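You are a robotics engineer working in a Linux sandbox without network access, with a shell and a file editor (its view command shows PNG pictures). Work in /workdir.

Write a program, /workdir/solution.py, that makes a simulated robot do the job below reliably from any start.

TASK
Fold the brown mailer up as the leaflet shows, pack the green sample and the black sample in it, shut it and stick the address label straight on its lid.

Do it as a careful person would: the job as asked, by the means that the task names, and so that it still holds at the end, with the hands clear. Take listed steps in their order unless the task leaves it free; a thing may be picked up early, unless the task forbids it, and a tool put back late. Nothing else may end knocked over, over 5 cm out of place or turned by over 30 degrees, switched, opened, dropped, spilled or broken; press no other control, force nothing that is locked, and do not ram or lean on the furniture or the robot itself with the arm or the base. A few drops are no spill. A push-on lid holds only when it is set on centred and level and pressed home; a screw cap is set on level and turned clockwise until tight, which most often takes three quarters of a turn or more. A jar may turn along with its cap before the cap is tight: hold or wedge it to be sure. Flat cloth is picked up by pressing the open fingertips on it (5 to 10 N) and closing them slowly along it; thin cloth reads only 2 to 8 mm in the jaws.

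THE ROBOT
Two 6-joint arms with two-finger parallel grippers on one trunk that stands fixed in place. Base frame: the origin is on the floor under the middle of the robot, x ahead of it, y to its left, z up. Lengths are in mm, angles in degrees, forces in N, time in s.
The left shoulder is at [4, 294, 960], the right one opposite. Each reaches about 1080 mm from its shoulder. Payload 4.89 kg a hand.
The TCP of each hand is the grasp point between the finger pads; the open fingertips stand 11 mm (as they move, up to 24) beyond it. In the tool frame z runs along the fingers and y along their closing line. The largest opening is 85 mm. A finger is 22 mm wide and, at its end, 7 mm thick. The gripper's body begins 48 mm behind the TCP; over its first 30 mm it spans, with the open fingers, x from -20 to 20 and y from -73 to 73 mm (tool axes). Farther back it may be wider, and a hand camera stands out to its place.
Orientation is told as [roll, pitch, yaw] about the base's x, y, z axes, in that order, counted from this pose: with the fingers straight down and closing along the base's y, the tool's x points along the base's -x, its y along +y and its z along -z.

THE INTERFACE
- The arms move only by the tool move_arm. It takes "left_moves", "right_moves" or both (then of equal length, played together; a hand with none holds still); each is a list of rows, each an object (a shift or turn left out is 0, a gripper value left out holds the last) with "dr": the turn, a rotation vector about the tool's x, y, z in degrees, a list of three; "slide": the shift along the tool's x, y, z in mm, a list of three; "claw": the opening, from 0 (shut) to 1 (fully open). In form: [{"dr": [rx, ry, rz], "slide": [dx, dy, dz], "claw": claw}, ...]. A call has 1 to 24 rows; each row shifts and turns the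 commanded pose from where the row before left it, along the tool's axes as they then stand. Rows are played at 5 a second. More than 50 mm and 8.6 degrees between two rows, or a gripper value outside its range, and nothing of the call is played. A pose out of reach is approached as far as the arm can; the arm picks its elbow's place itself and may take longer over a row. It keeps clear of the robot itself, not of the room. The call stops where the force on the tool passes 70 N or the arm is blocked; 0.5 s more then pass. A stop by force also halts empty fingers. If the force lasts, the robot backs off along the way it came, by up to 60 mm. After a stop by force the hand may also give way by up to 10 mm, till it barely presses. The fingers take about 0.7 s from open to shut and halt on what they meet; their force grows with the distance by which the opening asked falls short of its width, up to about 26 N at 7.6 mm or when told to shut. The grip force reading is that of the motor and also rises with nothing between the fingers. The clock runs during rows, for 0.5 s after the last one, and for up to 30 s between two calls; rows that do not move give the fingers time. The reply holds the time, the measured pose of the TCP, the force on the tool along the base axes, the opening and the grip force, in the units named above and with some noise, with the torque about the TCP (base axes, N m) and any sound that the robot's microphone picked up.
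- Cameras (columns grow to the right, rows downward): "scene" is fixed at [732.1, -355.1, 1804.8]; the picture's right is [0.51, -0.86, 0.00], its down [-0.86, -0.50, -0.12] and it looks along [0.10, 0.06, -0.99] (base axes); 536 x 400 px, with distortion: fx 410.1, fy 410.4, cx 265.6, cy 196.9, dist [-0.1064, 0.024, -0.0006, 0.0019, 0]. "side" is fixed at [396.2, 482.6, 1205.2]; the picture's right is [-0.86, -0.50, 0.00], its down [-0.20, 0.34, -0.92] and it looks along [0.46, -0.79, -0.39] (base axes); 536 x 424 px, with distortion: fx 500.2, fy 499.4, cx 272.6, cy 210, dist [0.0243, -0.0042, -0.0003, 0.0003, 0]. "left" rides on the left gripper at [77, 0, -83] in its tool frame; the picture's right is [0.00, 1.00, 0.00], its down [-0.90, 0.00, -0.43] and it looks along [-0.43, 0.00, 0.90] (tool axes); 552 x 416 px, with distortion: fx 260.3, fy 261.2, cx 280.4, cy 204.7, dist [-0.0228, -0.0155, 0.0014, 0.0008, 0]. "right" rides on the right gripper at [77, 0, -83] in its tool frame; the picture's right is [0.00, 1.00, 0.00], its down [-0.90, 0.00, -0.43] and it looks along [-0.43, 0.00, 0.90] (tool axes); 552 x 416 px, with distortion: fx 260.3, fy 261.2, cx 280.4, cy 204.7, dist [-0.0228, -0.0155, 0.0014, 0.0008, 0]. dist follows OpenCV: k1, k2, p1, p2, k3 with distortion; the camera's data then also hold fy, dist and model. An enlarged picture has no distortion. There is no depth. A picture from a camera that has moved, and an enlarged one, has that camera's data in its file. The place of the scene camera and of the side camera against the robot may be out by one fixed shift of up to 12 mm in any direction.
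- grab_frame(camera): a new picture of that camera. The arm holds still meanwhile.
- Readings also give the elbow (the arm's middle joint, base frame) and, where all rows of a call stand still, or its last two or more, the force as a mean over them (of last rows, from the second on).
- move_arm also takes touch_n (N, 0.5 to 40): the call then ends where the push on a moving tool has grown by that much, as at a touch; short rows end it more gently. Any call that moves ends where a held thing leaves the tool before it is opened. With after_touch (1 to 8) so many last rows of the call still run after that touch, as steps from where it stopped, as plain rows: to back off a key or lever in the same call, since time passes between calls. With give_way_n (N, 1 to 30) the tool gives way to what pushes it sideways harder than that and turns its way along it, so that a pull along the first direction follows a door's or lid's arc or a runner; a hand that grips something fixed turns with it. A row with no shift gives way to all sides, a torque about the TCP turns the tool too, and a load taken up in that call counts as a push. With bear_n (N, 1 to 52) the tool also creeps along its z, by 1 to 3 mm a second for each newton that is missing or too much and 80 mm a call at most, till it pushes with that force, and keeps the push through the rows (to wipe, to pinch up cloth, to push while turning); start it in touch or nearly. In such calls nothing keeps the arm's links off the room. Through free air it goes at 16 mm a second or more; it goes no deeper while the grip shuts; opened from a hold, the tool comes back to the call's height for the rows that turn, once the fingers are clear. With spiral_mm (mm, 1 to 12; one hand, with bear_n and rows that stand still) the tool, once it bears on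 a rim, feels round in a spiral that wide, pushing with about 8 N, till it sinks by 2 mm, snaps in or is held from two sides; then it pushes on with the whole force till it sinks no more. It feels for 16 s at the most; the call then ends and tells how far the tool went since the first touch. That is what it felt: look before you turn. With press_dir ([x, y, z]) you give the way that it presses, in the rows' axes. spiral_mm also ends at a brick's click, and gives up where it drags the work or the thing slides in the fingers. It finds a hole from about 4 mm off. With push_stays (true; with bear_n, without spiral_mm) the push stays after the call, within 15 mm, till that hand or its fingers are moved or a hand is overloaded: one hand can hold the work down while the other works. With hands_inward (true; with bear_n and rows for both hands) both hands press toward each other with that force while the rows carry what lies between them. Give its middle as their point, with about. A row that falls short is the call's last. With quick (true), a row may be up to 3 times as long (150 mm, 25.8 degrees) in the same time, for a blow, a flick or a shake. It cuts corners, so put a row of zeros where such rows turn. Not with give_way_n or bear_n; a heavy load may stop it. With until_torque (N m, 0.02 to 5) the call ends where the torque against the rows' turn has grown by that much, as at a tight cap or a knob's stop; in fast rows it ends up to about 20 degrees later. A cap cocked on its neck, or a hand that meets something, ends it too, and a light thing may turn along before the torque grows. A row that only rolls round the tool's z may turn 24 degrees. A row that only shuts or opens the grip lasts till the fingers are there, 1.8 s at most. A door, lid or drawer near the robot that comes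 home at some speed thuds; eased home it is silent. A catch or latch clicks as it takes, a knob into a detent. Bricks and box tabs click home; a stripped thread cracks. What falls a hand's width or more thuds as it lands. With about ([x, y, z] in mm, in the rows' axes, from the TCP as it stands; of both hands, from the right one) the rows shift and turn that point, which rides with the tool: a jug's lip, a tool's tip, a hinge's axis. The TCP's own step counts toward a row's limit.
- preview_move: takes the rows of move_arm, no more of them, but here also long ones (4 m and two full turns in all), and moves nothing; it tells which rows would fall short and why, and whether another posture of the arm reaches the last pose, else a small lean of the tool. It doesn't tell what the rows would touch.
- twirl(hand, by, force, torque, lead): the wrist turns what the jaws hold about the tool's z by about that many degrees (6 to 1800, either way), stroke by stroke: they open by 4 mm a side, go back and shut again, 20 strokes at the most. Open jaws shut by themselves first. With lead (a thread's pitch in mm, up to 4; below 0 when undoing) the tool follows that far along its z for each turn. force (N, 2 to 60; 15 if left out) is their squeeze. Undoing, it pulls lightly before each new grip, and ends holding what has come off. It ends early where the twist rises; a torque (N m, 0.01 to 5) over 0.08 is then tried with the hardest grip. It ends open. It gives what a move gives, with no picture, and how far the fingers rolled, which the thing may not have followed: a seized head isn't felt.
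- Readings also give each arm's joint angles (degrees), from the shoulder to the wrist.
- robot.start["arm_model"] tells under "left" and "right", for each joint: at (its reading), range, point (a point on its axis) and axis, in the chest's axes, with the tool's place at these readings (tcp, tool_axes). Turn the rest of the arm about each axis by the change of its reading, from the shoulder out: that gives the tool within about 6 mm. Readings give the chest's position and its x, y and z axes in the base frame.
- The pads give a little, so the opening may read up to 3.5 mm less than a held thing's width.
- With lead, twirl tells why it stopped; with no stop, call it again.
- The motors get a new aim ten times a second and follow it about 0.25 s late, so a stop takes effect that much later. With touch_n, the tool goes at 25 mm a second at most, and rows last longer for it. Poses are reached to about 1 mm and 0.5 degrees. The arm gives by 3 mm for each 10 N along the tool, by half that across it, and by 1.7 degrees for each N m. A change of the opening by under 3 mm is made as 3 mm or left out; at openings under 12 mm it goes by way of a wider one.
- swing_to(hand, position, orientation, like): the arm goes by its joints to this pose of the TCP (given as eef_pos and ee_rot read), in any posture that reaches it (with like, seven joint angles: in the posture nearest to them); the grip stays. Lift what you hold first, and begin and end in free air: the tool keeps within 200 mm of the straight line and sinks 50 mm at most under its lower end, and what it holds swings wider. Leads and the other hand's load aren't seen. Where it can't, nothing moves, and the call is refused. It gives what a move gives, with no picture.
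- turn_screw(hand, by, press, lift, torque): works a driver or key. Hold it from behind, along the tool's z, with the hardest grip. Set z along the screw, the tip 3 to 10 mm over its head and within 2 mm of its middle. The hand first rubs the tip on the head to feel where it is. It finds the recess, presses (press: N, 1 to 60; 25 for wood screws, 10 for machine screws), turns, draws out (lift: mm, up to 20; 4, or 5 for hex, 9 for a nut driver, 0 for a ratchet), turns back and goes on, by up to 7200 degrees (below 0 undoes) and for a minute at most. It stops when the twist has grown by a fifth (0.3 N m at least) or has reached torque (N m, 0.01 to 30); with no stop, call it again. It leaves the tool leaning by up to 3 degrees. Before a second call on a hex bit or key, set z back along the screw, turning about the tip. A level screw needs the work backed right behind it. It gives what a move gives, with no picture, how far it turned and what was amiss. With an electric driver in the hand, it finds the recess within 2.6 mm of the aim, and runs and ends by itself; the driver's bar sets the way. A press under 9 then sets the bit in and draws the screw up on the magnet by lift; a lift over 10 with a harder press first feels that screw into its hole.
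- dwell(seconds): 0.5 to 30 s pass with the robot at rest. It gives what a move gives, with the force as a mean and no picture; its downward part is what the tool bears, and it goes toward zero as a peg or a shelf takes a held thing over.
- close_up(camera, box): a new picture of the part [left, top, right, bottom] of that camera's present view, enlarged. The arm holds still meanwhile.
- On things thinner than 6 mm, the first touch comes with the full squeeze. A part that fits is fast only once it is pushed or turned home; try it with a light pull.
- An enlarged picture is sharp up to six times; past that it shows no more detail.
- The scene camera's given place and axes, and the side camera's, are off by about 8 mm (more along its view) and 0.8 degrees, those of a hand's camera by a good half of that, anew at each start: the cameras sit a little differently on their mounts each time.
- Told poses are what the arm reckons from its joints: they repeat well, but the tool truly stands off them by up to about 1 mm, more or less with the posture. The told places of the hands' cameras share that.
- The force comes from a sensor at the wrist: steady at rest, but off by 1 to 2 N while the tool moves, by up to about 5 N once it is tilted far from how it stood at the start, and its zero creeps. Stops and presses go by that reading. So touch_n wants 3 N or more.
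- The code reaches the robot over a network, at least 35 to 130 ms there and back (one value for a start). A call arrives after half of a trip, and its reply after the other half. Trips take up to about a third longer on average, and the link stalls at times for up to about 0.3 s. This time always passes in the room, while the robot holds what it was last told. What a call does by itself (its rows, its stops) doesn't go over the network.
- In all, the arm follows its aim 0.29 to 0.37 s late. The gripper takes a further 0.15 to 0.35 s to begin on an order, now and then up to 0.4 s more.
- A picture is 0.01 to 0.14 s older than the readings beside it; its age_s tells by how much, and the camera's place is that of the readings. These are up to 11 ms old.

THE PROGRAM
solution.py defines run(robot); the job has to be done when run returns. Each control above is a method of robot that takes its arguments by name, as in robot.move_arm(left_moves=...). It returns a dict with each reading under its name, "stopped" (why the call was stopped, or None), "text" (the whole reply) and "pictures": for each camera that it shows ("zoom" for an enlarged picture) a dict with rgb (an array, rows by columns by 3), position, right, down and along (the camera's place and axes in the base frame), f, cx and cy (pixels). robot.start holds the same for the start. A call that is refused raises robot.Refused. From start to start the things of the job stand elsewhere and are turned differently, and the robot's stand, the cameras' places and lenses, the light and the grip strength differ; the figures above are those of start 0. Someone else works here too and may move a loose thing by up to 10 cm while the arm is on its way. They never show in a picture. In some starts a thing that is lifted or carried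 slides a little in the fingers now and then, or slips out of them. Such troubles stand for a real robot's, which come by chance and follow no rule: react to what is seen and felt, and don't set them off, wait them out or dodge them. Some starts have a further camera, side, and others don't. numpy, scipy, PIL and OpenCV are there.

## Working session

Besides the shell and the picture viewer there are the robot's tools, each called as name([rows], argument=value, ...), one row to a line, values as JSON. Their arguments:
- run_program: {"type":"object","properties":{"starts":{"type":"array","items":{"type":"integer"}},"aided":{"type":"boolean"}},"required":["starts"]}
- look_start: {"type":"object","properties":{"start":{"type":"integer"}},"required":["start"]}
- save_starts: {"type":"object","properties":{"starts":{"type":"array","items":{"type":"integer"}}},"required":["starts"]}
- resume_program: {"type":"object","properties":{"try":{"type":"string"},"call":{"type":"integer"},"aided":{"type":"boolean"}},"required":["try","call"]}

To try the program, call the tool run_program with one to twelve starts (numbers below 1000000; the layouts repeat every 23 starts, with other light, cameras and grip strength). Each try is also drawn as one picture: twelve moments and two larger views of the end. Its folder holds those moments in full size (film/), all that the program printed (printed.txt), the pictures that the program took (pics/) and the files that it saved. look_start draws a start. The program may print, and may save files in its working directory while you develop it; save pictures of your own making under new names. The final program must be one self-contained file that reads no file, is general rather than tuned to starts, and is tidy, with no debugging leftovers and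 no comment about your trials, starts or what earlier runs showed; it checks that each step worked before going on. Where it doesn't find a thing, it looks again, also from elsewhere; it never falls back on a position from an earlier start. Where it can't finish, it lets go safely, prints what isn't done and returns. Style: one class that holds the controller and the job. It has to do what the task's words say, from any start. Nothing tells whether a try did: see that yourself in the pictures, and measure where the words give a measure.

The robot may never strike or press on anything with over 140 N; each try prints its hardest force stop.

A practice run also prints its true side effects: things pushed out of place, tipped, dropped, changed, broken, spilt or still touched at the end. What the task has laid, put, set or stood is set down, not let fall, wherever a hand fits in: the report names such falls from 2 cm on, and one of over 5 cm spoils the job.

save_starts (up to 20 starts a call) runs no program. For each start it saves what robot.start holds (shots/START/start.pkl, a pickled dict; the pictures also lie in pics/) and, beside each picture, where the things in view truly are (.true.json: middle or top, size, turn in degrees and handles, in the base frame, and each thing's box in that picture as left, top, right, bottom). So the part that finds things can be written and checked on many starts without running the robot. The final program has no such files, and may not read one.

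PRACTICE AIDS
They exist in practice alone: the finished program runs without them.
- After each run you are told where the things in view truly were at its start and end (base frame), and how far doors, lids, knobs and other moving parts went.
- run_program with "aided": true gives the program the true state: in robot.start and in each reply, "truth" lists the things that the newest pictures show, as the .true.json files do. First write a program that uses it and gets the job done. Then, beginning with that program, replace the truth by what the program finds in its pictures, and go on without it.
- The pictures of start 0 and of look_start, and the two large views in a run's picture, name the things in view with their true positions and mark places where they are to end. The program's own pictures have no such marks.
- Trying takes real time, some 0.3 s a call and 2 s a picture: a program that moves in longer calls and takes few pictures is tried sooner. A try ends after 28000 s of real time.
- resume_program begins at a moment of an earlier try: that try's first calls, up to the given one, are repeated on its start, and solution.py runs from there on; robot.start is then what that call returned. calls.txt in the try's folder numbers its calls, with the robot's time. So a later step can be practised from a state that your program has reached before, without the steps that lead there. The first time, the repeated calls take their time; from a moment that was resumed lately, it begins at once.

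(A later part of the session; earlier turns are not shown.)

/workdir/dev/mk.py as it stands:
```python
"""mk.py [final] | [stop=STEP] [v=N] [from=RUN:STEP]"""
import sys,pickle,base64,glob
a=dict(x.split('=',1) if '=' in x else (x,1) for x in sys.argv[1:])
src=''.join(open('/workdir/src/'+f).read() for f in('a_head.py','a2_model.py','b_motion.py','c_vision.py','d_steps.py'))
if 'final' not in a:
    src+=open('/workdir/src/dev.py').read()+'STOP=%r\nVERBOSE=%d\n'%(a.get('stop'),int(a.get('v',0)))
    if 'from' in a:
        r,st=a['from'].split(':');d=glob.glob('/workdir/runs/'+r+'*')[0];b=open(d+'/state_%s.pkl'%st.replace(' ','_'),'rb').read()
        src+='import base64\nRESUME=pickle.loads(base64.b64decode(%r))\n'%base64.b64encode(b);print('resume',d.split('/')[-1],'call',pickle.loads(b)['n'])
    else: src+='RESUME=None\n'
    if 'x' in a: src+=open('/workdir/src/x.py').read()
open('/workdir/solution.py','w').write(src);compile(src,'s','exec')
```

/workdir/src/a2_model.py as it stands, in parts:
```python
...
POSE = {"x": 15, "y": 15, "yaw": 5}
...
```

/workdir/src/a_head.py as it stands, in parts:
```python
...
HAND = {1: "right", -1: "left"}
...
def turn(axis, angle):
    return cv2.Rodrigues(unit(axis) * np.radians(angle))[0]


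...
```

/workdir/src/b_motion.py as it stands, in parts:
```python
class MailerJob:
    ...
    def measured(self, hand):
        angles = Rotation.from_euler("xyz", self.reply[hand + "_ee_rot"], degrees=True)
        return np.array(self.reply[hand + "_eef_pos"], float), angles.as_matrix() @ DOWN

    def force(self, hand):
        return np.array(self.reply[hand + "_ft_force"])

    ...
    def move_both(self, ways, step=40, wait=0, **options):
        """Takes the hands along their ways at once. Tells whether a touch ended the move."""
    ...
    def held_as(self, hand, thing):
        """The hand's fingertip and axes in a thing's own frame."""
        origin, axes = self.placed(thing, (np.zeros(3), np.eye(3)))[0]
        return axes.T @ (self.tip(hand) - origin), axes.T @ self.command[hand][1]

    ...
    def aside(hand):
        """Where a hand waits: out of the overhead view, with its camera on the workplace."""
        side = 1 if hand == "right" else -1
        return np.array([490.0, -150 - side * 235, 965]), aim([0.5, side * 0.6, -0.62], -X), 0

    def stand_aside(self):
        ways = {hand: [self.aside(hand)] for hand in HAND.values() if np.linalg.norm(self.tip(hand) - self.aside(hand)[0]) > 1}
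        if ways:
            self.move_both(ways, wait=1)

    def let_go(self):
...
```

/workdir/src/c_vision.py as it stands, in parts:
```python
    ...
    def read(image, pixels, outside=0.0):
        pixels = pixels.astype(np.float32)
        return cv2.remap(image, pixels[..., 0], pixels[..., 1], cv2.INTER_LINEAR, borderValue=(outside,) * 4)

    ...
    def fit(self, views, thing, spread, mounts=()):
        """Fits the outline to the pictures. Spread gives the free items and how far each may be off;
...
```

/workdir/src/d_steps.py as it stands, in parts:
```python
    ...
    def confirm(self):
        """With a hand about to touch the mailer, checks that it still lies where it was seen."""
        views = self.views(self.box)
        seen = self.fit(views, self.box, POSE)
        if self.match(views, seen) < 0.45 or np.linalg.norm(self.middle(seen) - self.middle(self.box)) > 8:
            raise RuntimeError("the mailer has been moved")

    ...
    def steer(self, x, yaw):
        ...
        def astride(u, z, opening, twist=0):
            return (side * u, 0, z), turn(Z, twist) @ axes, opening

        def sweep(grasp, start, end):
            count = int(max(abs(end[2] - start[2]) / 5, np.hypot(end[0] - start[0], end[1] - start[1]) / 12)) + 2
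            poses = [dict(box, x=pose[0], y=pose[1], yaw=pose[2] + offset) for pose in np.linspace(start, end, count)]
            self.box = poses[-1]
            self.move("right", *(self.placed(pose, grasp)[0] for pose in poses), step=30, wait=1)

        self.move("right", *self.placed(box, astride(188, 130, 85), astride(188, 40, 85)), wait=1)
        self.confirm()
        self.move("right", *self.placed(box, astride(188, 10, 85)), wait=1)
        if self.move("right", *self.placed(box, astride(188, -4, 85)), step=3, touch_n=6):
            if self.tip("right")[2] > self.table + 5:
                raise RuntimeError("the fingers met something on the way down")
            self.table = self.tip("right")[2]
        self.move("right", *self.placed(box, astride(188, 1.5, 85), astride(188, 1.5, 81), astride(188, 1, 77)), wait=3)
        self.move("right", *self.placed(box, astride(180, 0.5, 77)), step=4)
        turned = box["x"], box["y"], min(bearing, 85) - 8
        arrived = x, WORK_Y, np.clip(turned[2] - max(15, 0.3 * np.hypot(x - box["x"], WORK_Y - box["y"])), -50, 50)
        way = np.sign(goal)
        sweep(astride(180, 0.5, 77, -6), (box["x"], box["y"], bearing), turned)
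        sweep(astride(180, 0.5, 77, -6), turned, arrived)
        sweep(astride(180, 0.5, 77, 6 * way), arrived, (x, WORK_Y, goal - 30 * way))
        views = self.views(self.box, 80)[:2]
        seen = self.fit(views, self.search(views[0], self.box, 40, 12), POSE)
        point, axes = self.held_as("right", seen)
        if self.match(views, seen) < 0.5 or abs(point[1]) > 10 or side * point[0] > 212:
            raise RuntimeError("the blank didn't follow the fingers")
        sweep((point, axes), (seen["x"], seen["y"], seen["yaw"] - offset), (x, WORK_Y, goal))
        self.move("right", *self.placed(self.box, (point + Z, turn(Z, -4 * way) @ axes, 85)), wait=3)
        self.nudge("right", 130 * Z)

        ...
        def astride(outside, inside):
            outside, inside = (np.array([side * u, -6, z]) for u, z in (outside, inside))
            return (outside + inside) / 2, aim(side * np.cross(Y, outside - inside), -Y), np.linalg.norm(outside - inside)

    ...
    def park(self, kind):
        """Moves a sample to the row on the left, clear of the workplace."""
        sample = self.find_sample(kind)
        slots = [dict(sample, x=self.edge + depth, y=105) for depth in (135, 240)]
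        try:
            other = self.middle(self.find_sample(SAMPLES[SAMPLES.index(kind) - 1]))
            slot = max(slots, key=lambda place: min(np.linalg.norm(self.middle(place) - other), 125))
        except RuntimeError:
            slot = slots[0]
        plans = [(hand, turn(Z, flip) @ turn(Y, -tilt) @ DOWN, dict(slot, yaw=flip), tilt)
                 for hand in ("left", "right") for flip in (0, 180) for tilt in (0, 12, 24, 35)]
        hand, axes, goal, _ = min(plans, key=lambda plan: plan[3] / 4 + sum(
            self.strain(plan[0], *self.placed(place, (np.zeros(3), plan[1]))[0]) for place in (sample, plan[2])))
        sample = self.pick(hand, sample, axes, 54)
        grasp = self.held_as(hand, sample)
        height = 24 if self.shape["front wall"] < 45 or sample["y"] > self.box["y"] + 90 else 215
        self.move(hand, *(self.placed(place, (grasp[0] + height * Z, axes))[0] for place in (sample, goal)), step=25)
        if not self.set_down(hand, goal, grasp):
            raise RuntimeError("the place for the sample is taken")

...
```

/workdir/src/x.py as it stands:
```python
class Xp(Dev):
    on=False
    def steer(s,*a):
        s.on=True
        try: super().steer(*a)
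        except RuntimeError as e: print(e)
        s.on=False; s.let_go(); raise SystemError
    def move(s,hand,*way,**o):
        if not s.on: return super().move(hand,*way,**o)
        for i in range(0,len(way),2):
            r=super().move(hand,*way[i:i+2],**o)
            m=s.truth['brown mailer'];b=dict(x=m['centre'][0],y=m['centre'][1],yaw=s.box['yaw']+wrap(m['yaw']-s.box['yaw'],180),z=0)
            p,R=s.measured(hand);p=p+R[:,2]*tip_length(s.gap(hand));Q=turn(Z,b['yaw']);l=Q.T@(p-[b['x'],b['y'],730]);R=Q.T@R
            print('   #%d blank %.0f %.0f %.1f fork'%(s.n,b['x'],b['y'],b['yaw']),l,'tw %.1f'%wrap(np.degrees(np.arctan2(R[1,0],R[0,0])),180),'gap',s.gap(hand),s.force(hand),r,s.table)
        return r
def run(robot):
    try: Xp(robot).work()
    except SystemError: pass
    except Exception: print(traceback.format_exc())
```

run_program(starts=[44,27,29], aided=true)

```text
start 44: the program ran to its end; ended at 116 s after 84 calls; force stops 0; side effects: none; picture: runs/042_start44/film.png
truly, at the start (base frame, mm): brown mailer middle [757.0, -318.0, 731.0], turned -72.0 degrees; green sample middle [891.0, -32.0, 738.0], turned 10.0 degrees; brown mailer inside top [761.0, -317.0, 733.0], turned -72.0 degrees; black sample middle [960.0, -127.0, 738.0], turned 152.0 degrees; address label middle [886.0, -549.0, 806.0], turned -112.0 degrees; brown mailer left inner wall middle [701.0, -149.0, 731.0], turned to -0.0 degrees (shut 90.0, open 0.0); brown mailer right front ear middle [722.0, -432.0, 731.0], turned to -0.0 degrees (shut 90.0, open 0.0); brown mailer left wall top middle [711.0, -179.0, 731.0], turned to -0.0 degrees (shut 90.0, open 0.0); brown mailer front wall middle [690.0, -340.0, 731.0], turned to 0.0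 degrees (shut 90.0, open 0.0); brown mailer left outer wall middle [722.0, -211.0, 731.0], turned to -0.0 degrees (shut 90.0, open 0.0); brown mailer left front ear middle [661.0, -247.0, 731.0], turned to -0.0 degrees (shut 90.0, open 0.0); brown mailer right outer wall middle [793.0, -425.0, 731.0], turned to -0.0 degrees (shut 90.0, open 0.0); brown mailer right wall top middle [803.0, -456.0, 731.0], turned to -0.0 degrees (shut 90.0, open 0.0)
truly, at the end (base frame, mm): brown mailer middle [700.0, -353.0, 732.0], turned -90.0 degrees; green sample middle [781.0, 106.0, 738.0], turned 0.0 degrees; brown mailer inside top [704.0, -353.0, 733.0], turned -90.0 degrees; black sample middle [891.0, 105.0, 738.0], turned 180.0 degrees; address label middle [886.0, -549.0, 806.0], turned -112.0 degrees; brown mailer front wall middle [629.0, -353.0, 731.0], turned to 0.0 degrees (shut 90.0, open 0.0); brown mailer right front ear middle [631.0, -450.0, 732.0], turned to 0.0 degrees (shut 90.0, open 0.0); brown mailer left front ear middle [631.0, -255.0, 732.0], turned to 0.0 degrees (shut 90.0, open 0.0); brown mailer right outer wall middle [700.0, -466.0, 732.0], turned to 0.0 degrees (shut 90.0, open 0.0); brown mailer right wall top middle [700.0, -498.0, 732.0], turned to 0.0 degrees (shut 90.0, open 0.0); brown mailer right inner wall middle [700.0, -530.0, 732.0], turned to 0.0 degrees (shut 90.0, open 0.0); brown mailer left outer wall middle [700.0, -240.0, 732.0], turned to 0.0 degrees (shut 90.0, open 0.0); brown mailer left wall top middle [700.0, -207.0, 732.0], turned to -0.1 degrees (shut 90.0, open 0.0); brown mailer right back ear middle [769.0, -450.0, 732.0], turned to 0.1 degrees (shut 90.0, open 0.0); brown mailer back wall middle [771.0, -353.0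, 732.0], turned to -0.0 degrees (shut 90.0, open 0.0); brown mailer left inner wall middle [700.0, -175.0, 732.0], turned to 0.1 degrees (shut 90.0, open 0.0)
truly, parts that move: brown mailer left inner wall turns from 90 (shut) to 0 (open) degrees: -0 at the start, -0 to 0.1 on the way, 0.1 at the end; brown mailer right front ear turns from 90 (shut) to 0 (open) degrees: -0 at the start, -0 to -0 on the way, 0 at the end; brown mailer left wall top turns from 90 (shut) to 0 (open) degrees: -0 at the start, -0.1 to -0 on the way, -0.1 at the end; brown mailer front wall turns from 90 (shut) to 0 (open) degrees: 0 at the start, 0 to 0 on the way, 0 at the end; brown mailer left outer wall turns from 90 (shut) to 0 (open) degrees: -0 at the start, -0 to -0 on the way, 0 at the end; brown mailer left front ear turns from 90 (shut) to 0 (open) degrees: -0 at the start, -0 to -0 on the way, 0 at the end; brown mailer right outer wall turns from 90 (shut) to 0 (open) degrees: -0 at the start, -0 to -0 on the way, 0 at the end; brown mailer right wall top turns from 90 (shut) to 0 (open) degrees: -0 at the start, -0 to -0 on the way, 0 at the end

start 27: the program ran to its end; ended at 117 s after 94 calls; force stops 0; side effects: none; picture: runs/042_start27/film.png
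truly, at the start (base frame, mm): brown mailer middle [830.0, -401.0, 731.0], turned 80.0 degrees; green sample middle [839.0, 83.0, 738.0], turned 87.0 degrees; brown mailer inside top [826.0, -401.0, 733.0], turned 80.0 degrees; black sample middle [783.0, -138.0, 738.0], turned -15.0 degrees; address label middle [849.0, -677.0, 806.0], turned -78.0 degrees; brown mailer tuck flap middle [627.0, -366.0, 731.0], turned to -0.0 degrees (shut 90.0, open 0.0); brown mailer left lid wing middle [677.0, -469.0, 731.0], turned to 0.0 degrees (shut 90.0, open 0.0); brown mailer lid middle [692.0, -377.0, 731.0], turned to -0.0 degrees (shut 90.0, open 0.0); brown mailer left back ear middle [745.0, -485.0, 731.0], turned to 0.0 degrees (shut 90.0, open 0.0); brown mailer back wall middle [760.0, -389.0, 731.0], turned to -0.0 degrees (shut 90.0, open 0.0); brown mailer right lid wing middle [709.0, -286.0, 731.0], turned to 0.0 degrees (shut 90.0, open 0.0); brown mailer left outer wall middle [811.0, -513.0, 731.0], turned to -0.0 degrees (shut 90.0, open 0.0); brown mailer left wall top middle [805.0, -545.0, 731.0], turned to -0.0 degrees (shut 90.0, open 0.0); brown mailer left inner wall middle [800.0, -576.0, 731.0], turned to -0.0 degrees (shut 90.0, open 0.0); brown mailer right back ear middle [779.0, -293.0, 731.0], turned to 0.0 degrees (shut 90.0, open 0.0)
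truly, at the end (base frame, mm): brown mailer middle [841.0, -276.0, 732.0], turned 85.0 degrees; green sample middle [781.0, 106.0, 738.0], turned 0.0 degrees; brown mailer inside top [837.0, -275.0, 733.0], turned 85.0 degrees; black sample middle [892.0, 105.0, 738.0], turned 0.0 degrees; address label middle [849.0, -677.0, 806.0], turned -78.0 degrees; brown mailer tuck flap middle [636.0, -258.0, 732.0], turned to -0.0 degrees (shut 90.0, open 0.0); brown mailer left lid wing middle [694.0, -357.0, 732.0], turned to 0.0 degrees (shut 90.0, open 0.0); brown mailer lid middle [701.0, -264.0, 732.0], turned to 0.0 degrees (shut 90.0, open 0.0); brown mailer left back ear middle [764.0, -367.0, 732.0], turned to 0.0 degrees (shut 90.0, open 0.0); brown mailer back wall middle [770.0, -270.0, 732.0], turned to -0.0 degrees (shut 90.0, open 0.0); brown mailer right lid wing middle [710.0, -171.0, 732.0], turned to 0.1 degrees (shut 90.0, open 0.0); brown mailer left wall top middle [829.0, -421.0, 732.0], turned to 0.0 degrees (shut 90.0, open 0.0); brown mailer left inner wall middle [826.0, -453.0, 732.0], turned to 0.0 degrees (shut 90.0, open 0.0); brown mailer left outer wall middle [832.0, -388.0, 732.0], turned to -0.0 degrees (shut 90.0, open 0.0)
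truly, parts that move: brown mailer tuck flap turns from 90 (shut) to 0 (open) degrees: -0 at the start, -0 to -0 on the way, -0 at the end; brown mailer left lid wing turns from 90 (shut) to 0 (open) degrees: 0 at the start, 0 to 0 on the way, 0 at the end; brown mailer lid turns from 90 (shut) to 0 (open) degrees: -0 at the start, -0 to -0 on the way, 0 at the end; brown mailer left back ear turns from 90 (shut) to 0 (open) degrees: 0 at the start, 0 to 0 on the way, 0 at the end; brown mailer back wall turns from 90 (shut) to 0 (open) degrees: -0 at the start, -0.1 to 0.1 on the way, -0 at the end; brown mailer right lid wing turns from 90 (shut) to 0 (open) degrees: 0 at the start, 0 to 0.1 on the way, 0.1 at the end; brown mailer left outer wall turns from 90 (shut) to 0 (open) degrees: -0 at the start, -0 to -0 on the way, -0 at the end; brown mailer left wall top turns from 90 (shut) to 0 (open) degrees: -0 at the start, -0 to -0 on the way, 0 at the end

start 29: the program ran to its end; ended at 113 s after 85 calls; force stops 0; side effects: none; picture: runs/042_start29/film.png
truly, at the start (base frame, mm): brown mailer middle [763.0, -319.0, 731.0], turned 1.0 degrees; green sample middle [685.0, -26.0, 738.0], turned 8.0 degrees; brown mailer inside top [763.0, -315.0, 733.0], turned 1.0 degrees; black sample middle [801.0, 6.0, 738.0], turned -56.0 degrees; address label middle [827.0, -690.0, 806.0], turned -67.0 degrees; brown mailer tuck flap middle [758.0, -113.0, 731.0], turned to -0.0 degrees (shut 90.0, open 0.0); brown mailer left lid wing middle [667.0, -181.0, 731.0], turned to 0.0 degrees (shut 90.0, open 0.0); brown mailer lid middle [760.0, -178.0, 731.0], turned to -0.0 degrees (shut 90.0, open 0.0); brown mailer left inner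 wall middle [585.0, -322.0, 731.0], turned to -0.0 degrees (shut 90.0, open 0.0); brown mailer left wall top middle [617.0, -322.0, 731.0], turned to -0.0 degrees (shut 90.0, open 0.0); brown mailer left back ear middle [664.0, -251.0, 731.0], turned to 0.0 degrees (shut 90.0, open 0.0); brown mailer left outer wall middle [650.0, -321.0, 731.0], turned to -0.0 degrees (shut 90.0, open 0.0); brown mailer left front ear middle [666.0, -390.0, 731.0], turned to -0.0 degrees (shut 90.0, open 0.0); brown mailer right lid wing middle [853.0, -177.0, 731.0], turned to 0.0 degrees (shut 90.0, open 0.0); brown mailer back wall middle [761.0, -248.0, 731.0], turned to -0.0 degrees (shut 90.0, open 0.0)
truly, at the end (base frame, mm): brown mailer middle [664.0, -110.0, 732.0], turned 15.0 degrees; green sample middle [836.0, 112.0, 738.0], turned -7.0 degrees; brown mailer inside top [663.0, -106.0, 733.0], turned 15.0 degrees; black sample middle [711.0, 151.0, 738.0], turned -5.0 degrees; address label middle [827.0, -690.0, 806.0], turned -67.0 degrees; brown mailer left lid wing middle [539.0, 1.0, 732.0], turned to 0.1 degrees (shut 90.0, open 0.0); brown mailer tuck flap middle [612.0, 89.0, 732.0], turned to -0.0 degrees (shut 90.0, open 0.0); brown mailer lid middle [629.0, 26.0, 732.0], turned to 0.0 degrees (shut 90.0, open 0.0); brown mailer left back ear middle [552.0, -68.0, 732.0], turned to 0.0 degrees (shut 90.0, open 0.0); brown mailer back wall middle [646.0, -41.0, 732.0], turned to -0.0 degrees (shut 90.0, open 0.0); brown mailer left front ear middle [587.0, -202.0, 732.0], turned to 0.0 degrees (shut 90.0, open 0.0); brown mailer left inner wall middle [492.0, -155.0, 731.0], turned to -0.0 degrees (shut 90.0, open 0.0); brown mailer right lid wing middle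 [719.0, 48.0, 732.0], turned to -0.0 degrees (shut 90.0, open 0.0); brown mailer left outer wall middle [555.0, -139.0, 731.0], turned to -0.4 degrees (shut 90.0, open 0.0); brown mailer left wall top middle [523.0, -147.0, 731.0], turned to -0.0 degrees (shut 90.0, open 0.0); brown mailer right back ear middle [741.0, -19.0, 732.0], turned to 0.0 degrees (shut 90.0, open 0.0)
truly, parts that move: brown mailer tuck flap turns from 90 (shut) to 0 (open) degrees: -0 at the start, -0 to -0 on the way, -0 at the end; brown mailer left lid wing turns from 90 (shut) to 0 (open) degrees: 0 at the start, 0 to 0.1 on the way, 0.1 at the end; brown mailer lid turns from 90 (shut) to 0 (open) degrees: -0 at the start, -0 to 0.1 on the way, 0 at the end; brown mailer left inner wall turns from 90 (shut) to 0 (open) degrees: -0 at the start, -0 to -0 on the way, -0 at the end; brown mailer left wall top turns from 90 (shut) to 0 (open) degrees: -0 at the start, -0 to -0 on the way, -0 at the end; brown mailer left back ear turns from 90 (shut) to 0 (open) degrees: 0 at the start, 0 to 0 on the way, 0 at the end; brown mailer left outer wall turns from 90 (shut) to 0 (open) degrees: -0 at the start, -0.4 to -0 on the way, -0.4 at the end; brown mailer left front ear turns from 90 (shut) to 0 (open) degrees: -0 at the start, -0 to -0 on the way, 0 at the end
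```

```bash
cd /workdir; for r in 44 27 29; do echo "#### $r"; grep -v "as much as was asked" runs/042_start$r/log.txt | cut -c1-120 | sed -n 7,34p; done
```

```text
#### 44
  #47 t67 locate d109 y-318 yaw-71.8 err(-0.1 -0.2 0.2) m0.94 FW=0/0 BW=-1/-0
   #48 blank 757 -318 -72.0 fork [-188.5   -1.5   41.6] tw -0.1 gap 85.2 [-0.7  0.5 -0.3] False 730.0
   #52 blank 757 -318 -72.0 fork [-188.7   -1.4   11.9] tw 0.4 gap 85.2 [-0.1  0.1  0. ] False 730.0
   #53 blank 757 -318 -72.0 fork [-188.7   -0.5   -0.1] tw 0.4 gap 85.6 [-0.2  0.3  3.3] False 730.0
   #54 blank 757 -318 -72.0 fork [-188.5   -1.7    3.4] tw 0.4 gap 81.1 [-0.3  0.6 -0.3] False 730.0
   #55 blank 757 -318 -72.0 fork [-188.5   -1.6    2.7] tw 0.4 gap 77.2 [-0.3  0.6 -0.3] False 730.0
   #56 blank 757 -318 -72.0 fork [-181.    -1.3    2.7] tw 0.4 gap 77.2 [-0.4  0.7 -0.2] False 730.0
   #57 blank 757 -318 -72.0 fork [-179.8   12.8    2.7] tw -10.3 gap 77.5 [-0.3  0.   0.2] False 730.0
   #58 blank 758 -317 -72.0 fork [-175.    38.8    2.4] tw -19.1 gap 77.5 [-0.8 -0.1  1.2] False 730.0
   #59 blank 760 -316 -74.0 fork [-168.3   57.7    2.4] tw -26.1 gap 77.5 [-0.9  0.4  1.8] False 730.0
   #60 blank 762 -314 -76.0 fork [-157.9   74.8    2.5] tw -33.0 gap 78.0 [-1.4 -0.1  2.6] False 730.0
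   #61 blank 761 -311 -77.0 fork [-162.5   82.3    1.4] tw -35.6 gap 77.2 [-0.2  0.   0.1] False 730.0
   #62 blank 761 -311 -77.0 fork [-173.4  100.8    1.1] tw -42.3 gap 77.2 [-0.1  0.2 -0.4] False 730.0
   #63 blank 761 -311 -77.0 fork [-183.3  117.     1.7] tw -49.0 gap 77.2 [-0.5  0.1 -0.8] False 730.0
   #64 blank 761 -311 -77.0 fork [-189.4  132.2    1.6] tw -56.2 gap 77.2 [-0.3  0.4 -0.5] False 730.0
   #65 blank 761 -311 -77.0 fork [-195.7  145.1    1. ] tw -63.0 gap 77.2 [-0.3  0.  -0.8] False 730.0
   #66 blank 761 -311 -77.0 fork [-199.8  154.7    0.6] tw -69.9 gap 77.2 [-0.7  0.4 -0.5] False 730.0
   #67 blank 761 -311 -77.0 fork [-202.6  163.9    1. ] tw -76.6 gap 77.2 [-0.2  0.1  0. ] False 730.0
   #68 blank 761 -311 -77.0 fork [-204.3  169.9    0.7] tw -83.7 gap 77.2 [-0.2  0.4 -0.5] False 730.0
   #69 blank 761 -311 -257.0 fork [ 189.9 -172.1    0.8] tw -88.6 gap 77.2 [ 0.1  0.7 -0.2] False 730.0
   #70 blank 760 -312 -257.0 fork [ 161.1 -175.1    1.2] tw 82.1 gap 77.2 [-0.3  0.8  0.6] False 730.0
   #71 blank 755 -318 -259.0 fork [ 143.  -172.6    1.9] tw 74.7 gap 77.5 [0.  1.8 1.1] False 730.0
   #72 blank 750 -323 -260.0 fork [ 121.  -168.7    1.8] tw 66.3 gap 78.0 [0.5 1.5 1.4] False 730.0
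   #73 blank 744 -327 -261.0 fork [  99.1 -162.4    1.6] tw 57.6 gap 78.0 [0.4 1.8 1.1] False 730.0
   #74 blank 738 -332 -262.0 fork [  80.9 -152.6    2.1] tw 49.1 gap 77.5 [1.3 1.  1.6] False 730.0
   #75 blank 729 -338 -263.0 fork [  65.1 -142.     2.2] tw 40.9 gap 77.5 [0.1 1.8 1.5] False 730.0
   #76 blank 716 -347 -266.0 fork [  59.4 -131.4    2.9] tw 34.3 gap 78.0 [1.3 1.5 2.4] False 730.0
   #77 blank 706 -350 -269.0 fork [  50.9 -115.     2.6] tw 27.9 gap 77.5 [0.2 1.5 2.4] False 730.0
#### 27
== #52 t67 lay the blank out
  #56 t70 locate d187 y-401 yaw80.3 err(0.1 -0.2 0.3) m0.94 FW=-0 BW=0/-0
   #57 blank 830 -401 80.0 fork [189.6   1.   39.9] tw 0.3 gap 84.8 [0.  0.6 0.7] False 730.0
   #61 blank 830 -401 80.0 fork [189.3   1.6   9.8] tw 0.3 gap 84.8 [0.  0.  0.6] False 730.0
   #62 blank 830 -401 80.0 fork [189.3   1.1   0. ] tw 0.3 gap 85.2 [0.7 0.3 1.7] True 730.0
   #63 blank 830 -401 80.0 fork [187.9   0.8   1.3] tw 0.3 gap 81.2 [ 0.   0.5 -0.1] False 729.9184427617134
   #64 blank 830 -401 80.0 fork [187.9   0.8  -0.2] tw 0.3 gap 77.2 [ 0.1  0.4 -0.2] False 729.9184427617134
   #65 blank 830 -401 80.0 fork [179.4   1.1  -0.1] tw 0.3 gap 77.2 [-0.3 -0.1  0.3] False 729.9184427617134
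   #66 blank 833 -402 78.0 fork [180.1  -2.    1.6] tw -7.5 gap 77.6 [-1.4 -0.9  3.8] False 729.9184427617134
   #67 blank 836 -402 75.0 fork [178.9  -2.5   1.9] tw -8.7 gap 78.0 [-2.  -0.4  4.9] False 729.9184427617134
   #68 blank 837 -395 74.0 fork [179.4  -3.5   1.9] tw -11.1 gap 77.6 [-1.  -1.7  5. ] False 729.9184427617134
   #69 blank 840 -383 72.0 fork [181.3  -3.4   1.7] tw -16.0 gap 78.0 [-1.7 -1.5  4.6] False 729.9184427617134
   #70 blank 841 -373 70.0 fork [183.8  -4.4   2. ] tw -20.7 gap 78.4 [-0.8 -1.9  5.5] False 729.9184427617134
   #71 blank 836 -363 67.0 fork [186.5  -7.5   1.6] tw -24.7 gap 78.0 [-0.9 -1.2  3.5] False 729.9184427617134
   #72 blank 832 -356 65.0 fork [188.5  -9.9   1.6] tw -29.7 gap 78.4 [-1.1 -2.1  5.5] False 729.9184427617134
   #73 blank 828 -351 63.0 fork [191.6 -11.2   2.5] tw -34.8 gap 78.0 [-0.2 -2.2  5.1] False 729.9184427617134
   #74 blank 824 -348 62.0 fork [193.9 -13.4   1.7] tw -40.6 gap 78.0 [1.2 0.  5.4] False 729.9184427617134
   #75 blank 820 -348 63.0 fork [196.  -18.6   2.2] tw -48.4 gap 78.0 [ 2.  -0.4  4.6] False 729.9184427617134
   #76 blank 814 -349 64.0 fork [198.2 -24.2   2. ] tw -56.2 gap 78.0 [2.8 0.4 5. ] False 729.9184427617134
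   #77 blank 806 -350 65.0 fork [199.2 -29.4   2.1] tw -64.2 gap 78.0 [2.9 0.1 5. ] False 729.9184427617134
   #78 blank 796 -350 66.0 fork [197.6 -33.9   1.5] tw -72.1 gap 78.0 [2.8 0.4 4.9] False 729.9184427617134
   #79 blank 787 -350 67.0 fork [196.  -36.    1.2] tw -79.9 gap 78.0 [ 2.  -0.1  3.8] False 729.9184427617134
   #80 blank 782 -349 67.0 fork [194.2 -33.8   1. ] tw -83.8 gap 78.0 [1.7 0.3 3.5] False 729.9184427617134
   #81 blank 791 -346 68.0 fork [201.4 -26.6   2.4] tw -67.9 gap 78.0 [-1.5  0.   5.9] False 729.9184427617134
   #82 blank 806 -332 71.0 fork [208.8 -19.    2.1] tw -61.6 gap 78.0 [-0.8 -2.1  5.2] False 729.9184427617134
   #83 blank 817 -317 75.0 fork [216.9 -15.1   2. ] tw -56.3 gap 78.4 [ 0.5 -2.3  5.8] False 729.9184427617134
   #84 blank 828 -303 78.0 fork [226.2  -4.4   2. ] tw -49.7 gap 78.0 [-1.1 -2.3  5.2] False 729.9184427617134
   #85 blank 836 -288 82.0 fork [233.4   2.7   2.1] tw -44.2 gap 78.4 [ 0.4 -2.6  5.8] False 729.9184427617134
#### 29
  #47 t60 locate d165 y-318 yaw1.4 err(1.3 0.8 0.4) m0.95 FW=-0/0 BW=0/-0
   #48 blank 763 -319 1.0 fork [189.2   3.2  39.5] tw 0.4 gap 85.2 [ 0.4 -0.7  0.7] False 730.0
   #52 blank 763 -319 1.0 fork [188.8   3.2   9.2] tw 0.5 gap 85.2 [0.5 0.2 0.5] False 730.0
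   #53 blank 763 -319 1.0 fork [188.7   3.1   0.1] tw 0.5 gap 85.2 [ 1.  -0.1  2. ] True 730.0
   #54 blank 763 -319 1.0 fork [188.9   1.9   1.5] tw 0.5 gap 81.2 [1.5 0.7 0.3] False 730.0184756041814
   #55 blank 763 -319 1.0 fork [188.7   2.    1.1] tw 0.5 gap 77.2 [0.4 0.8 0.1] False 730.0184756041814
   #56 blank 763 -319 1.0 fork [181.2   1.8  -0.2] tw 0.5 gap 77.2 [ 0.6 -0.2  0. ] False 730.0184756041814
   #57 blank 762 -322 -1.0 fork [182.   -1.1  -0.1] tw -7.4 gap 77.2 [ 0.3 -0.5  0.5] False 730.0184756041814
   #58 blank 761 -324 -5.0 fork [182.9   1.5   0.2] tw -7.4 gap 77.6 [-0.4  0.1  0.2] False 730.0184756041814
   #59 blank 755 -314 -7.0 fork [182.2  -0.6   0.2] tw -8.0 gap 77.6 [ 1.  -0.3  1. ] False 730.0184756041814
   #60 blank 743 -294 -12.0 fork [182.7  -0.6   0.2] tw -8.2 gap 77.6 [ 1.2 -0.4  0.7] False 730.0184756041814
   #61 blank 731 -275 -17.0 fork [183.    0.5   0.7] tw -8.1 gap 78.0 [ 0.8 -0.3 -1. ] False 730.0184756041814
   #62 blank 720 -255 -22.0 fork [182.1  -0.2   0.3] tw -8.2 gap 77.6 [ 1.1 -0.8  0.5] False 730.0184756041814
   #63 blank 709 -234 -27.0 fork [181.8  -0.8   0.4] tw -8.5 gap 77.6 [ 1.4 -0.3 -0.4] False 730.0184756041814
   #64 blank 697 -214 -32.0 fork [182.1  -1.3   0.3] tw -8.4 gap 77.6 [1.2 0.5 0.7] False 730.0184756041814
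   #65 blank 686 -193 -38.0 fork [181.7   0.6   0.6] tw -7.7 gap 77.6 [ 0.3 -0.3  0.1] False 730.0184756041814
   #66 blank 675 -173 -43.0 fork [182.    0.1   0.5] tw -7.9 gap 77.6 [0.3 0.1 0. ] False 730.0184756041814
   #67 blank 664 -152 -48.0 fork [181.7  -1.3   0.5] tw -8.1 gap 77.6 [0.3 0.2 0. ] False 730.0184756041814
   #68 blank 668 -150 134.0 fork [-180.6   -3.5    0.6] tw 6.8 gap 77.2 [ 0.8  0.5 -0.4] False 730.0184756041814
   #69 blank 673 -148 139.0 fork [-177.9  -12.     2.2] tw 11.2 gap 78.0 [-0.6 -1.6  4.2] False 730.0184756041814
   #70 blank 678 -145 143.0 fork [-172.6  -24.7    2.5] tw 16.8 gap 78.4 [-1.  -1.9  5.4] False 730.0184756041814
   #71 blank 681 -141 146.0 fork [-166.4  -39.6    2.5] tw 23.4 gap 78.4 [-0.6 -2.7  4.4] False 730.0184756041814
   #72 blank 685 -136 -30.0 fork [158.6  50.2   2.7] tw 28.7 gap 78.4 [-0.7 -2.   5.5] False 730.0184756041814
   #73 blank 687 -131 -26.0 fork [149.8  60.8   2.4] tw 34.5 gap 78.4 [-0.4 -3.3  5.8] False 730.0184756041814
   #74 blank 688 -127 -21.0 fork [140.9  70.6   2.4] tw 39.1 gap 78.4 [ 0.1 -2.5  6.4] False 730.0184756041814
   #75 blank 686 -123 -15.0 fork [133.9  77.6   2.2] tw 42.8 gap 78.4 [ 1.1 -1.9  5.3] False 730.0184756041814
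   #76 blank 683 -116 -8.0 fork [129.   78.7   0.1] tw 45.4 gap 77.2 [-0.1 -0.4  1.1] False 730.0184756041814
   #77 blank 676 -112 1.0 fork [129.7  77.9   0.9] tw 45.7 gap 77.2 [ 0.4 -0.3  0.3] False 730.0184756041814
```

```bash
cd /workdir
python3 - <<'E'
import re
p='src/d_steps.py';s=open(p).read()
s=s.replace('''        views = self.views(self.box)
        seen = self.fit(views, self.box, POSE)
''','''        self.resync()
        views = self.views(self.box)
        seen = self.fit(views, self.box, POSE)
''')
s=s.replace("astride(188, 1.5, 85), astride(188, 1.5, 81), astride(188, 1, 77)), wait=3)","astride(188, 1.5, 85), astride(188, 1.5, 81), astride(188, 1, 77)), wait=3)")
s=s.replace("astride(180, 0.5, 77","astride(180, -2.5, 77")
s=s.replace("count = int(max(abs(end[2] - start[2]) / 5, np.hypot(end[0] - start[0], end[1] - start[1]) / 12)) + 2","count = int(max(abs(end[2] - start[2]) / 3, np.hypot(end[0] - start[0], end[1] - start[1]) / 8)) + 2")
s=s.replace('''        point, axes = self.held_as("right", seen)
''','''        point, axes = self.held_as("right", seen)
''')
s=s.replace("(point + Z, turn(Z, -4 * way) @ axes, 85)","(point + 4 * Z, turn(Z, -4 * way) @ axes, 85)")
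s=s.replace("y=105) for depth in (135, 240)","y=108) for depth in (160, 262)")
open(p,'w').write(s)
p='src/b_motion.py';s=open(p).read()
s=s.replace('''    def force(self, hand):''','''    def resync(self):
        """With both hands in free air, takes the poses that are read as those from which the next rows start."""
        self.command = {hand: self.measured(hand) for hand in HAND.values()}

    def force(self, hand):''')
s=s.replace('''self.aside(hand)[0]) > 1}
        if ways:
            self.move_both(ways, wait=1)
''','''self.aside(hand)[0]) > 5}
        if ways:
            self.move_both(ways, wait=1)
        self.resync()
''')
open(p,'w').write(s)
E
sed -i 's/range(0,len(way),2)/range(0,len(way),5)/; s/way\[i:i+2\]/way[i:i+5]/' src/x.py
python3 dev/mk.py x
```

```text
(no output)
```

run_program(starts=[44,27,29], aided=true)

```text
start 44: the program ran to its end; ended at 119 s after 80 calls; force stops 0; side effects: none; picture: runs/043_start44/film.png
truly, at the start (base frame, mm): brown mailer middle [757.0, -318.0, 731.0], turned -72.0 degrees; green sample middle [891.0, -32.0, 738.0], turned 10.0 degrees; brown mailer inside top [761.0, -317.0, 733.0], turned -72.0 degrees; black sample middle [960.0, -127.0, 738.0], turned 152.0 degrees; address label middle [886.0, -549.0, 806.0], turned -112.0 degrees; brown mailer left inner wall middle [701.0, -149.0, 731.0], turned to -0.0 degrees (shut 90.0, open 0.0); brown mailer right front ear middle [722.0, -432.0, 731.0], turned to -0.0 degrees (shut 90.0, open 0.0); brown mailer left wall top middle [711.0, -179.0, 731.0], turned to -0.0 degrees (shut 90.0, open 0.0); brown mailer front wall middle [690.0, -340.0, 731.0], turned to 0.0 degrees (shut 90.0, open 0.0); brown mailer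 left outer wall middle [722.0, -211.0, 731.0], turned to -0.0 degrees (shut 90.0, open 0.0); brown mailer left front ear middle [661.0, -247.0, 731.0], turned to -0.0 degrees (shut 90.0, open 0.0); brown mailer right outer wall middle [793.0, -425.0, 731.0], turned to -0.0 degrees (shut 90.0, open 0.0); brown mailer right wall top middle [803.0, -456.0, 731.0], turned to -0.0 degrees (shut 90.0, open 0.0)
truly, at the end (base frame, mm): brown mailer middle [719.0, -152.0, 732.0], turned 89.0 degrees; green sample middle [806.0, 108.0, 738.0], turned 0.0 degrees; brown mailer inside top [715.0, -152.0, 733.0], turned 89.0 degrees; black sample middle [910.0, 109.0, 738.0], turned -180.0 degrees; address label middle [886.0, -549.0, 806.0], turned -112.0 degrees; brown mailer left lid wing middle [579.0, -244.0, 731.0], turned to 0.1 degrees (shut 90.0, open 0.0); brown mailer right lid wing middle [581.0, -58.0, 731.0], turned to 0.0 degrees (shut 90.0, open 0.0); brown mailer left back ear middle [649.0, -249.0, 732.0], turned to 0.1 degrees (shut 90.0, open 0.0); brown mailer right back ear middle [651.0, -54.0, 732.0], turned to 0.0 degrees (shut 90.0, open 0.0); brown mailer left inner wall middle [718.0, -330.0, 732.0], turned to 0.1 degrees (shut 90.0, open 0.0); brown mailer tuck flap middle [513.0, -151.0, 731.0], turned to -0.0 degrees (shut 90.0, open 0.0); brown mailer right inner wall middle [721.0, 25.0, 732.0], turned to 0.0 degrees (shut 90.0, open 0.0); brown mailer left wall top middle [718.0, -298.0, 732.0], turned to -0.0 degrees (shut 90.0, open 0.0); brown mailer right wall top middle [721.0, -7.0, 732.0], turned to 0.0 degrees (shut 90.0, open 0.0); brown mailer lid middle [579.0, -151.0, 731.0], turned to -0.0 degrees (shut 90.0, open 0.0); brown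 mailer left outer wall middle [718.0, -265.0, 732.0], turned to -0.0 degrees (shut 90.0, open 0.0)
truly, parts that move: brown mailer left inner wall turns from 90 (shut) to 0 (open) degrees: -0 at the start, -0 to 0.1 on the way, 0.1 at the end; brown mailer right front ear turns from 90 (shut) to 0 (open) degrees: -0 at the start, -0 to -0 on the way, -0 at the end; brown mailer left wall top turns from 90 (shut) to 0 (open) degrees: -0 at the start, -0 to -0 on the way, -0 at the end; brown mailer front wall turns from 90 (shut) to 0 (open) degrees: 0 at the start, 0 to 0 on the way, 0 at the end; brown mailer left outer wall turns from 90 (shut) to 0 (open) degrees: -0 at the start, -0.2 to -0 on the way, -0 at the end; brown mailer left front ear turns from 90 (shut) to 0 (open) degrees: -0 at the start, -0 to -0 on the way, 0 at the end; brown mailer right outer wall turns from 90 (shut) to 0 (open) degrees: -0 at the start, -0 to -0 on the way, -0 at the end; brown mailer right wall top turns from 90 (shut) to 0 (open) degrees: -0 at the start, -0 to -0 on the way, 0 at the end

start 27: the program ran to its end; ended at 127 s after 92 calls; force stops 0; side effects: none; picture: runs/043_start27/film.png
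truly, at the start (base frame, mm): brown mailer middle [830.0, -401.0, 731.0], turned 80.0 degrees; green sample middle [839.0, 83.0, 738.0], turned 87.0 degrees; brown mailer inside top [826.0, -401.0, 733.0], turned 80.0 degrees; black sample middle [783.0, -138.0, 738.0], turned -15.0 degrees; address label middle [849.0, -677.0, 806.0], turned -78.0 degrees; brown mailer tuck flap middle [627.0, -366.0, 731.0], turned to -0.0 degrees (shut 90.0, open 0.0); brown mailer left lid wing middle [677.0, -469.0, 731.0], turned to 0.0 degrees (shut 90.0, open 0.0); brown mailer lid middle [692.0, -377.0, 731.0], turned to -0.0 degrees (shut 90.0, open 0.0); brown mailer left back ear middle [745.0, -485.0, 731.0], turned to 0.0 degrees (shut 90.0, open 0.0); brown mailer back wall middle [760.0, -389.0, 731.0], turned to -0.0 degrees (shut 90.0, open 0.0); brown mailer right lid wing middle [709.0, -286.0, 731.0], turned to 0.0 degrees (shut 90.0, open 0.0); brown mailer left outer wall middle [811.0, -513.0, 731.0], turned to -0.0 degrees (shut 90.0, open 0.0); brown mailer left wall top middle [805.0, -545.0, 731.0], turned to -0.0 degrees (shut 90.0, open 0.0); brown mailer left inner wall middle [800.0, -576.0, 731.0], turned to -0.0 degrees (shut 90.0, open 0.0); brown mailer right back ear middle [779.0, -293.0, 731.0], turned to 0.0 degrees (shut 90.0, open 0.0)
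truly, at the end (base frame, mm): brown mailer middle [716.0, -149.0, 732.0], turned 90.0 degrees; green sample middle [806.0, 108.0, 738.0], turned -1.0 degrees; brown mailer inside top [712.0, -149.0, 733.0], turned 90.0 degrees; black sample middle [913.0, 108.0, 738.0], turned 0.0 degrees; address label middle [849.0, -677.0, 806.0], turned -78.0 degrees; brown mailer right lid wing middle [576.0, -57.0, 731.0], turned to 0.1 degrees (shut 90.0, open 0.0); brown mailer left lid wing middle [577.0, -243.0, 731.0], turned to 0.0 degrees (shut 90.0, open 0.0); brown mailer right back ear middle [647.0, -52.0, 732.0], turned to 0.1 degrees (shut 90.0, open 0.0); brown mailer left back ear middle [647.0, -247.0, 732.0], turned to 0.1 degrees (shut 90.0, open 0.0); brown mailer right inner wall middle [715.0, 29.0, 732.0], turned to -0.1 degrees (shut 90.0, open 0.0); brown mailer left inner wall middle [717.0, -327.0, 732.0], turned to 0.0 degrees (shut 90.0, open 0.0); brown mailer tuck flap middle [510.0, -150.0, 731.0], turned to -0.0 degrees (shut 90.0, open 0.0); brown mailer right wall top middle [716.0, -3.0, 732.0], turned to -0.1 degrees (shut 90.0, open 0.0); brown mailer left wall top middle [717.0, -295.0, 732.0], turned to 0.0 degrees (shut 90.0, open 0.0); brown mailer lid middle [576.0, -150.0, 731.0], turned to 0.0 degrees (shut 90.0, open 0.0); brown mailer right outer wall middle [716.0, -36.0, 732.0], turned to 0.1 degrees (shut 90.0, open 0.0)
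truly, parts that move: brown mailer tuck flap turns from 90 (shut) to 0 (open) degrees: -0 at the start, -0 to -0 on the way, -0 at the end; brown mailer left lid wing turns from 90 (shut) to 0 (open) degrees: 0 at the start, 0 to 0 on the way, 0 at the end; brown mailer lid turns from 90 (shut) to 0 (open) degrees: -0 at the start, -0 to -0 on the way, 0 at the end; brown mailer left back ear turns from 90 (shut) to 0 (open) degrees: 0 at the start, 0 to 0.1 on the way, 0.1 at the end; brown mailer back wall turns from 90 (shut) to 0 (open) degrees: -0 at the start, -0.4 to 0.3 on the way, -0.4 at the end; brown mailer right lid wing turns from 90 (shut) to 0 (open) degrees: 0 at the start, 0 to 0.1 on the way, 0.1 at the end; brown mailer left outer wall turns from 90 (shut) to 0 (open) degrees: -0 at the start, -0 to -0 on the way, -0 at the end; brown mailer left wall top turns from 90 (shut) to 0 (open) degrees: -0 at the start, -0 to -0 on the way, 0 at the end

start 29: the program ran to its end; ended at 123 s after 82 calls; force stops 0; side effects: none; picture: runs/043_start29/film.png
truly, at the start (base frame, mm): brown mailer middle [763.0, -319.0, 731.0], turned 1.0 degrees; green sample middle [685.0, -26.0, 738.0], turned 8.0 degrees; brown mailer inside top [763.0, -315.0, 733.0], turned 1.0 degrees; black sample middle [801.0, 6.0, 738.0], turned -56.0 degrees; address label middle [827.0, -690.0, 806.0], turned -67.0 degrees; brown mailer tuck flap middle [758.0, -113.0, 731.0], turned to -0.0 degrees (shut 90.0, open 0.0); brown mailer left lid wing middle [667.0, -181.0, 731.0], turned to 0.0 degrees (shut 90.0, open 0.0); brown mailer lid middle [760.0, -178.0, 731.0], turned to -0.0 degrees (shut 90.0, open 0.0); brown mailer left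 inner wall middle [585.0, -322.0, 731.0], turned to -0.0 degrees (shut 90.0, open 0.0); brown mailer left wall top middle [617.0, -322.0, 731.0], turned to -0.0 degrees (shut 90.0, open 0.0); brown mailer left back ear middle [664.0, -251.0, 731.0], turned to 0.0 degrees (shut 90.0, open 0.0); brown mailer left outer wall middle [650.0, -321.0, 731.0], turned to -0.0 degrees (shut 90.0, open 0.0); brown mailer left front ear middle [666.0, -390.0, 731.0], turned to -0.0 degrees (shut 90.0, open 0.0); brown mailer right lid wing middle [853.0, -177.0, 731.0], turned to 0.0 degrees (shut 90.0, open 0.0); brown mailer back wall middle [761.0, -248.0, 731.0], turned to -0.0 degrees (shut 90.0, open 0.0)
truly, at the end (base frame, mm): brown mailer middle [662.0, -155.0, 732.0], turned 88.0 degrees; green sample middle [860.0, 108.0, 738.0], turned 0.0 degrees; brown mailer inside top [658.0, -155.0, 733.0], turned 88.0 degrees; black sample middle [758.0, 108.0, 738.0], turned -1.0 degrees; address label middle [827.0, -690.0, 806.0], turned -67.0 degrees; brown mailer left lid wing middle [519.0, -242.0, 731.0], turned to 0.0 degrees (shut 90.0, open 0.0); brown mailer right lid wing middle [526.0, -57.0, 731.0], turned to 0.1 degrees (shut 90.0, open 0.0); brown mailer left back ear middle [589.0, -250.0, 732.0], turned to 0.1 degrees (shut 90.0, open 0.0); brown mailer left inner wall middle [655.0, -333.0, 732.0], turned to -0.0 degrees (shut 90.0, open 0.0); brown mailer right back ear middle [597.0, -55.0, 732.0], turned to 0.1 degrees (shut 90.0, open 0.0); brown mailer left wall top middle [657.0, -301.0, 732.0], turned to -0.0 degrees (shut 90.0, open 0.0); brown mailer right inner wall middle [669.0, 23.0, 732.0], turned to 0.0 degrees (shut 90.0, open 0.0); brown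 mailer right wall top middle [668.0, -9.0, 732.0], turned to -0.0 degrees (shut 90.0, open 0.0); brown mailer left outer wall middle [658.0, -268.0, 732.0], turned to 0.0 degrees (shut 90.0, open 0.0); brown mailer right outer wall middle [667.0, -42.0, 732.0], turned to -0.0 degrees (shut 90.0, open 0.0); brown mailer tuck flap middle [456.0, -147.0, 731.0], turned to -0.0 degrees (shut 90.0, open 0.0)
truly, parts that move: brown mailer tuck flap turns from 90 (shut) to 0 (open) degrees: -0 at the start, -0 to -0 on the way, -0 at the end; brown mailer left lid wing turns from 90 (shut) to 0 (open) degrees: 0 at the start, 0 to 0 on the way, 0 at the end; brown mailer lid turns from 90 (shut) to 0 (open) degrees: -0 at the start, -0 to 0.1 on the way, 0 at the end; brown mailer left inner wall turns from 90 (shut) to 0 (open) degrees: -0 at the start, -0 to -0 on the way, -0 at the end; brown mailer left wall top turns from 90 (shut) to 0 (open) degrees: -0 at the start, -0 to -0 on the way, -0 at the end; brown mailer left back ear turns from 90 (shut) to 0 (open) degrees: 0 at the start, 0 to 0.1 on the way, 0.1 at the end; brown mailer left outer wall turns from 90 (shut) to 0 (open) degrees: -0 at the start, -0 to -0 on the way, 0 at the end; brown mailer left front ear turns from 90 (shut) to 0 (open) degrees: -0 at the start, -0 to -0 on the way, 0 at the end
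```

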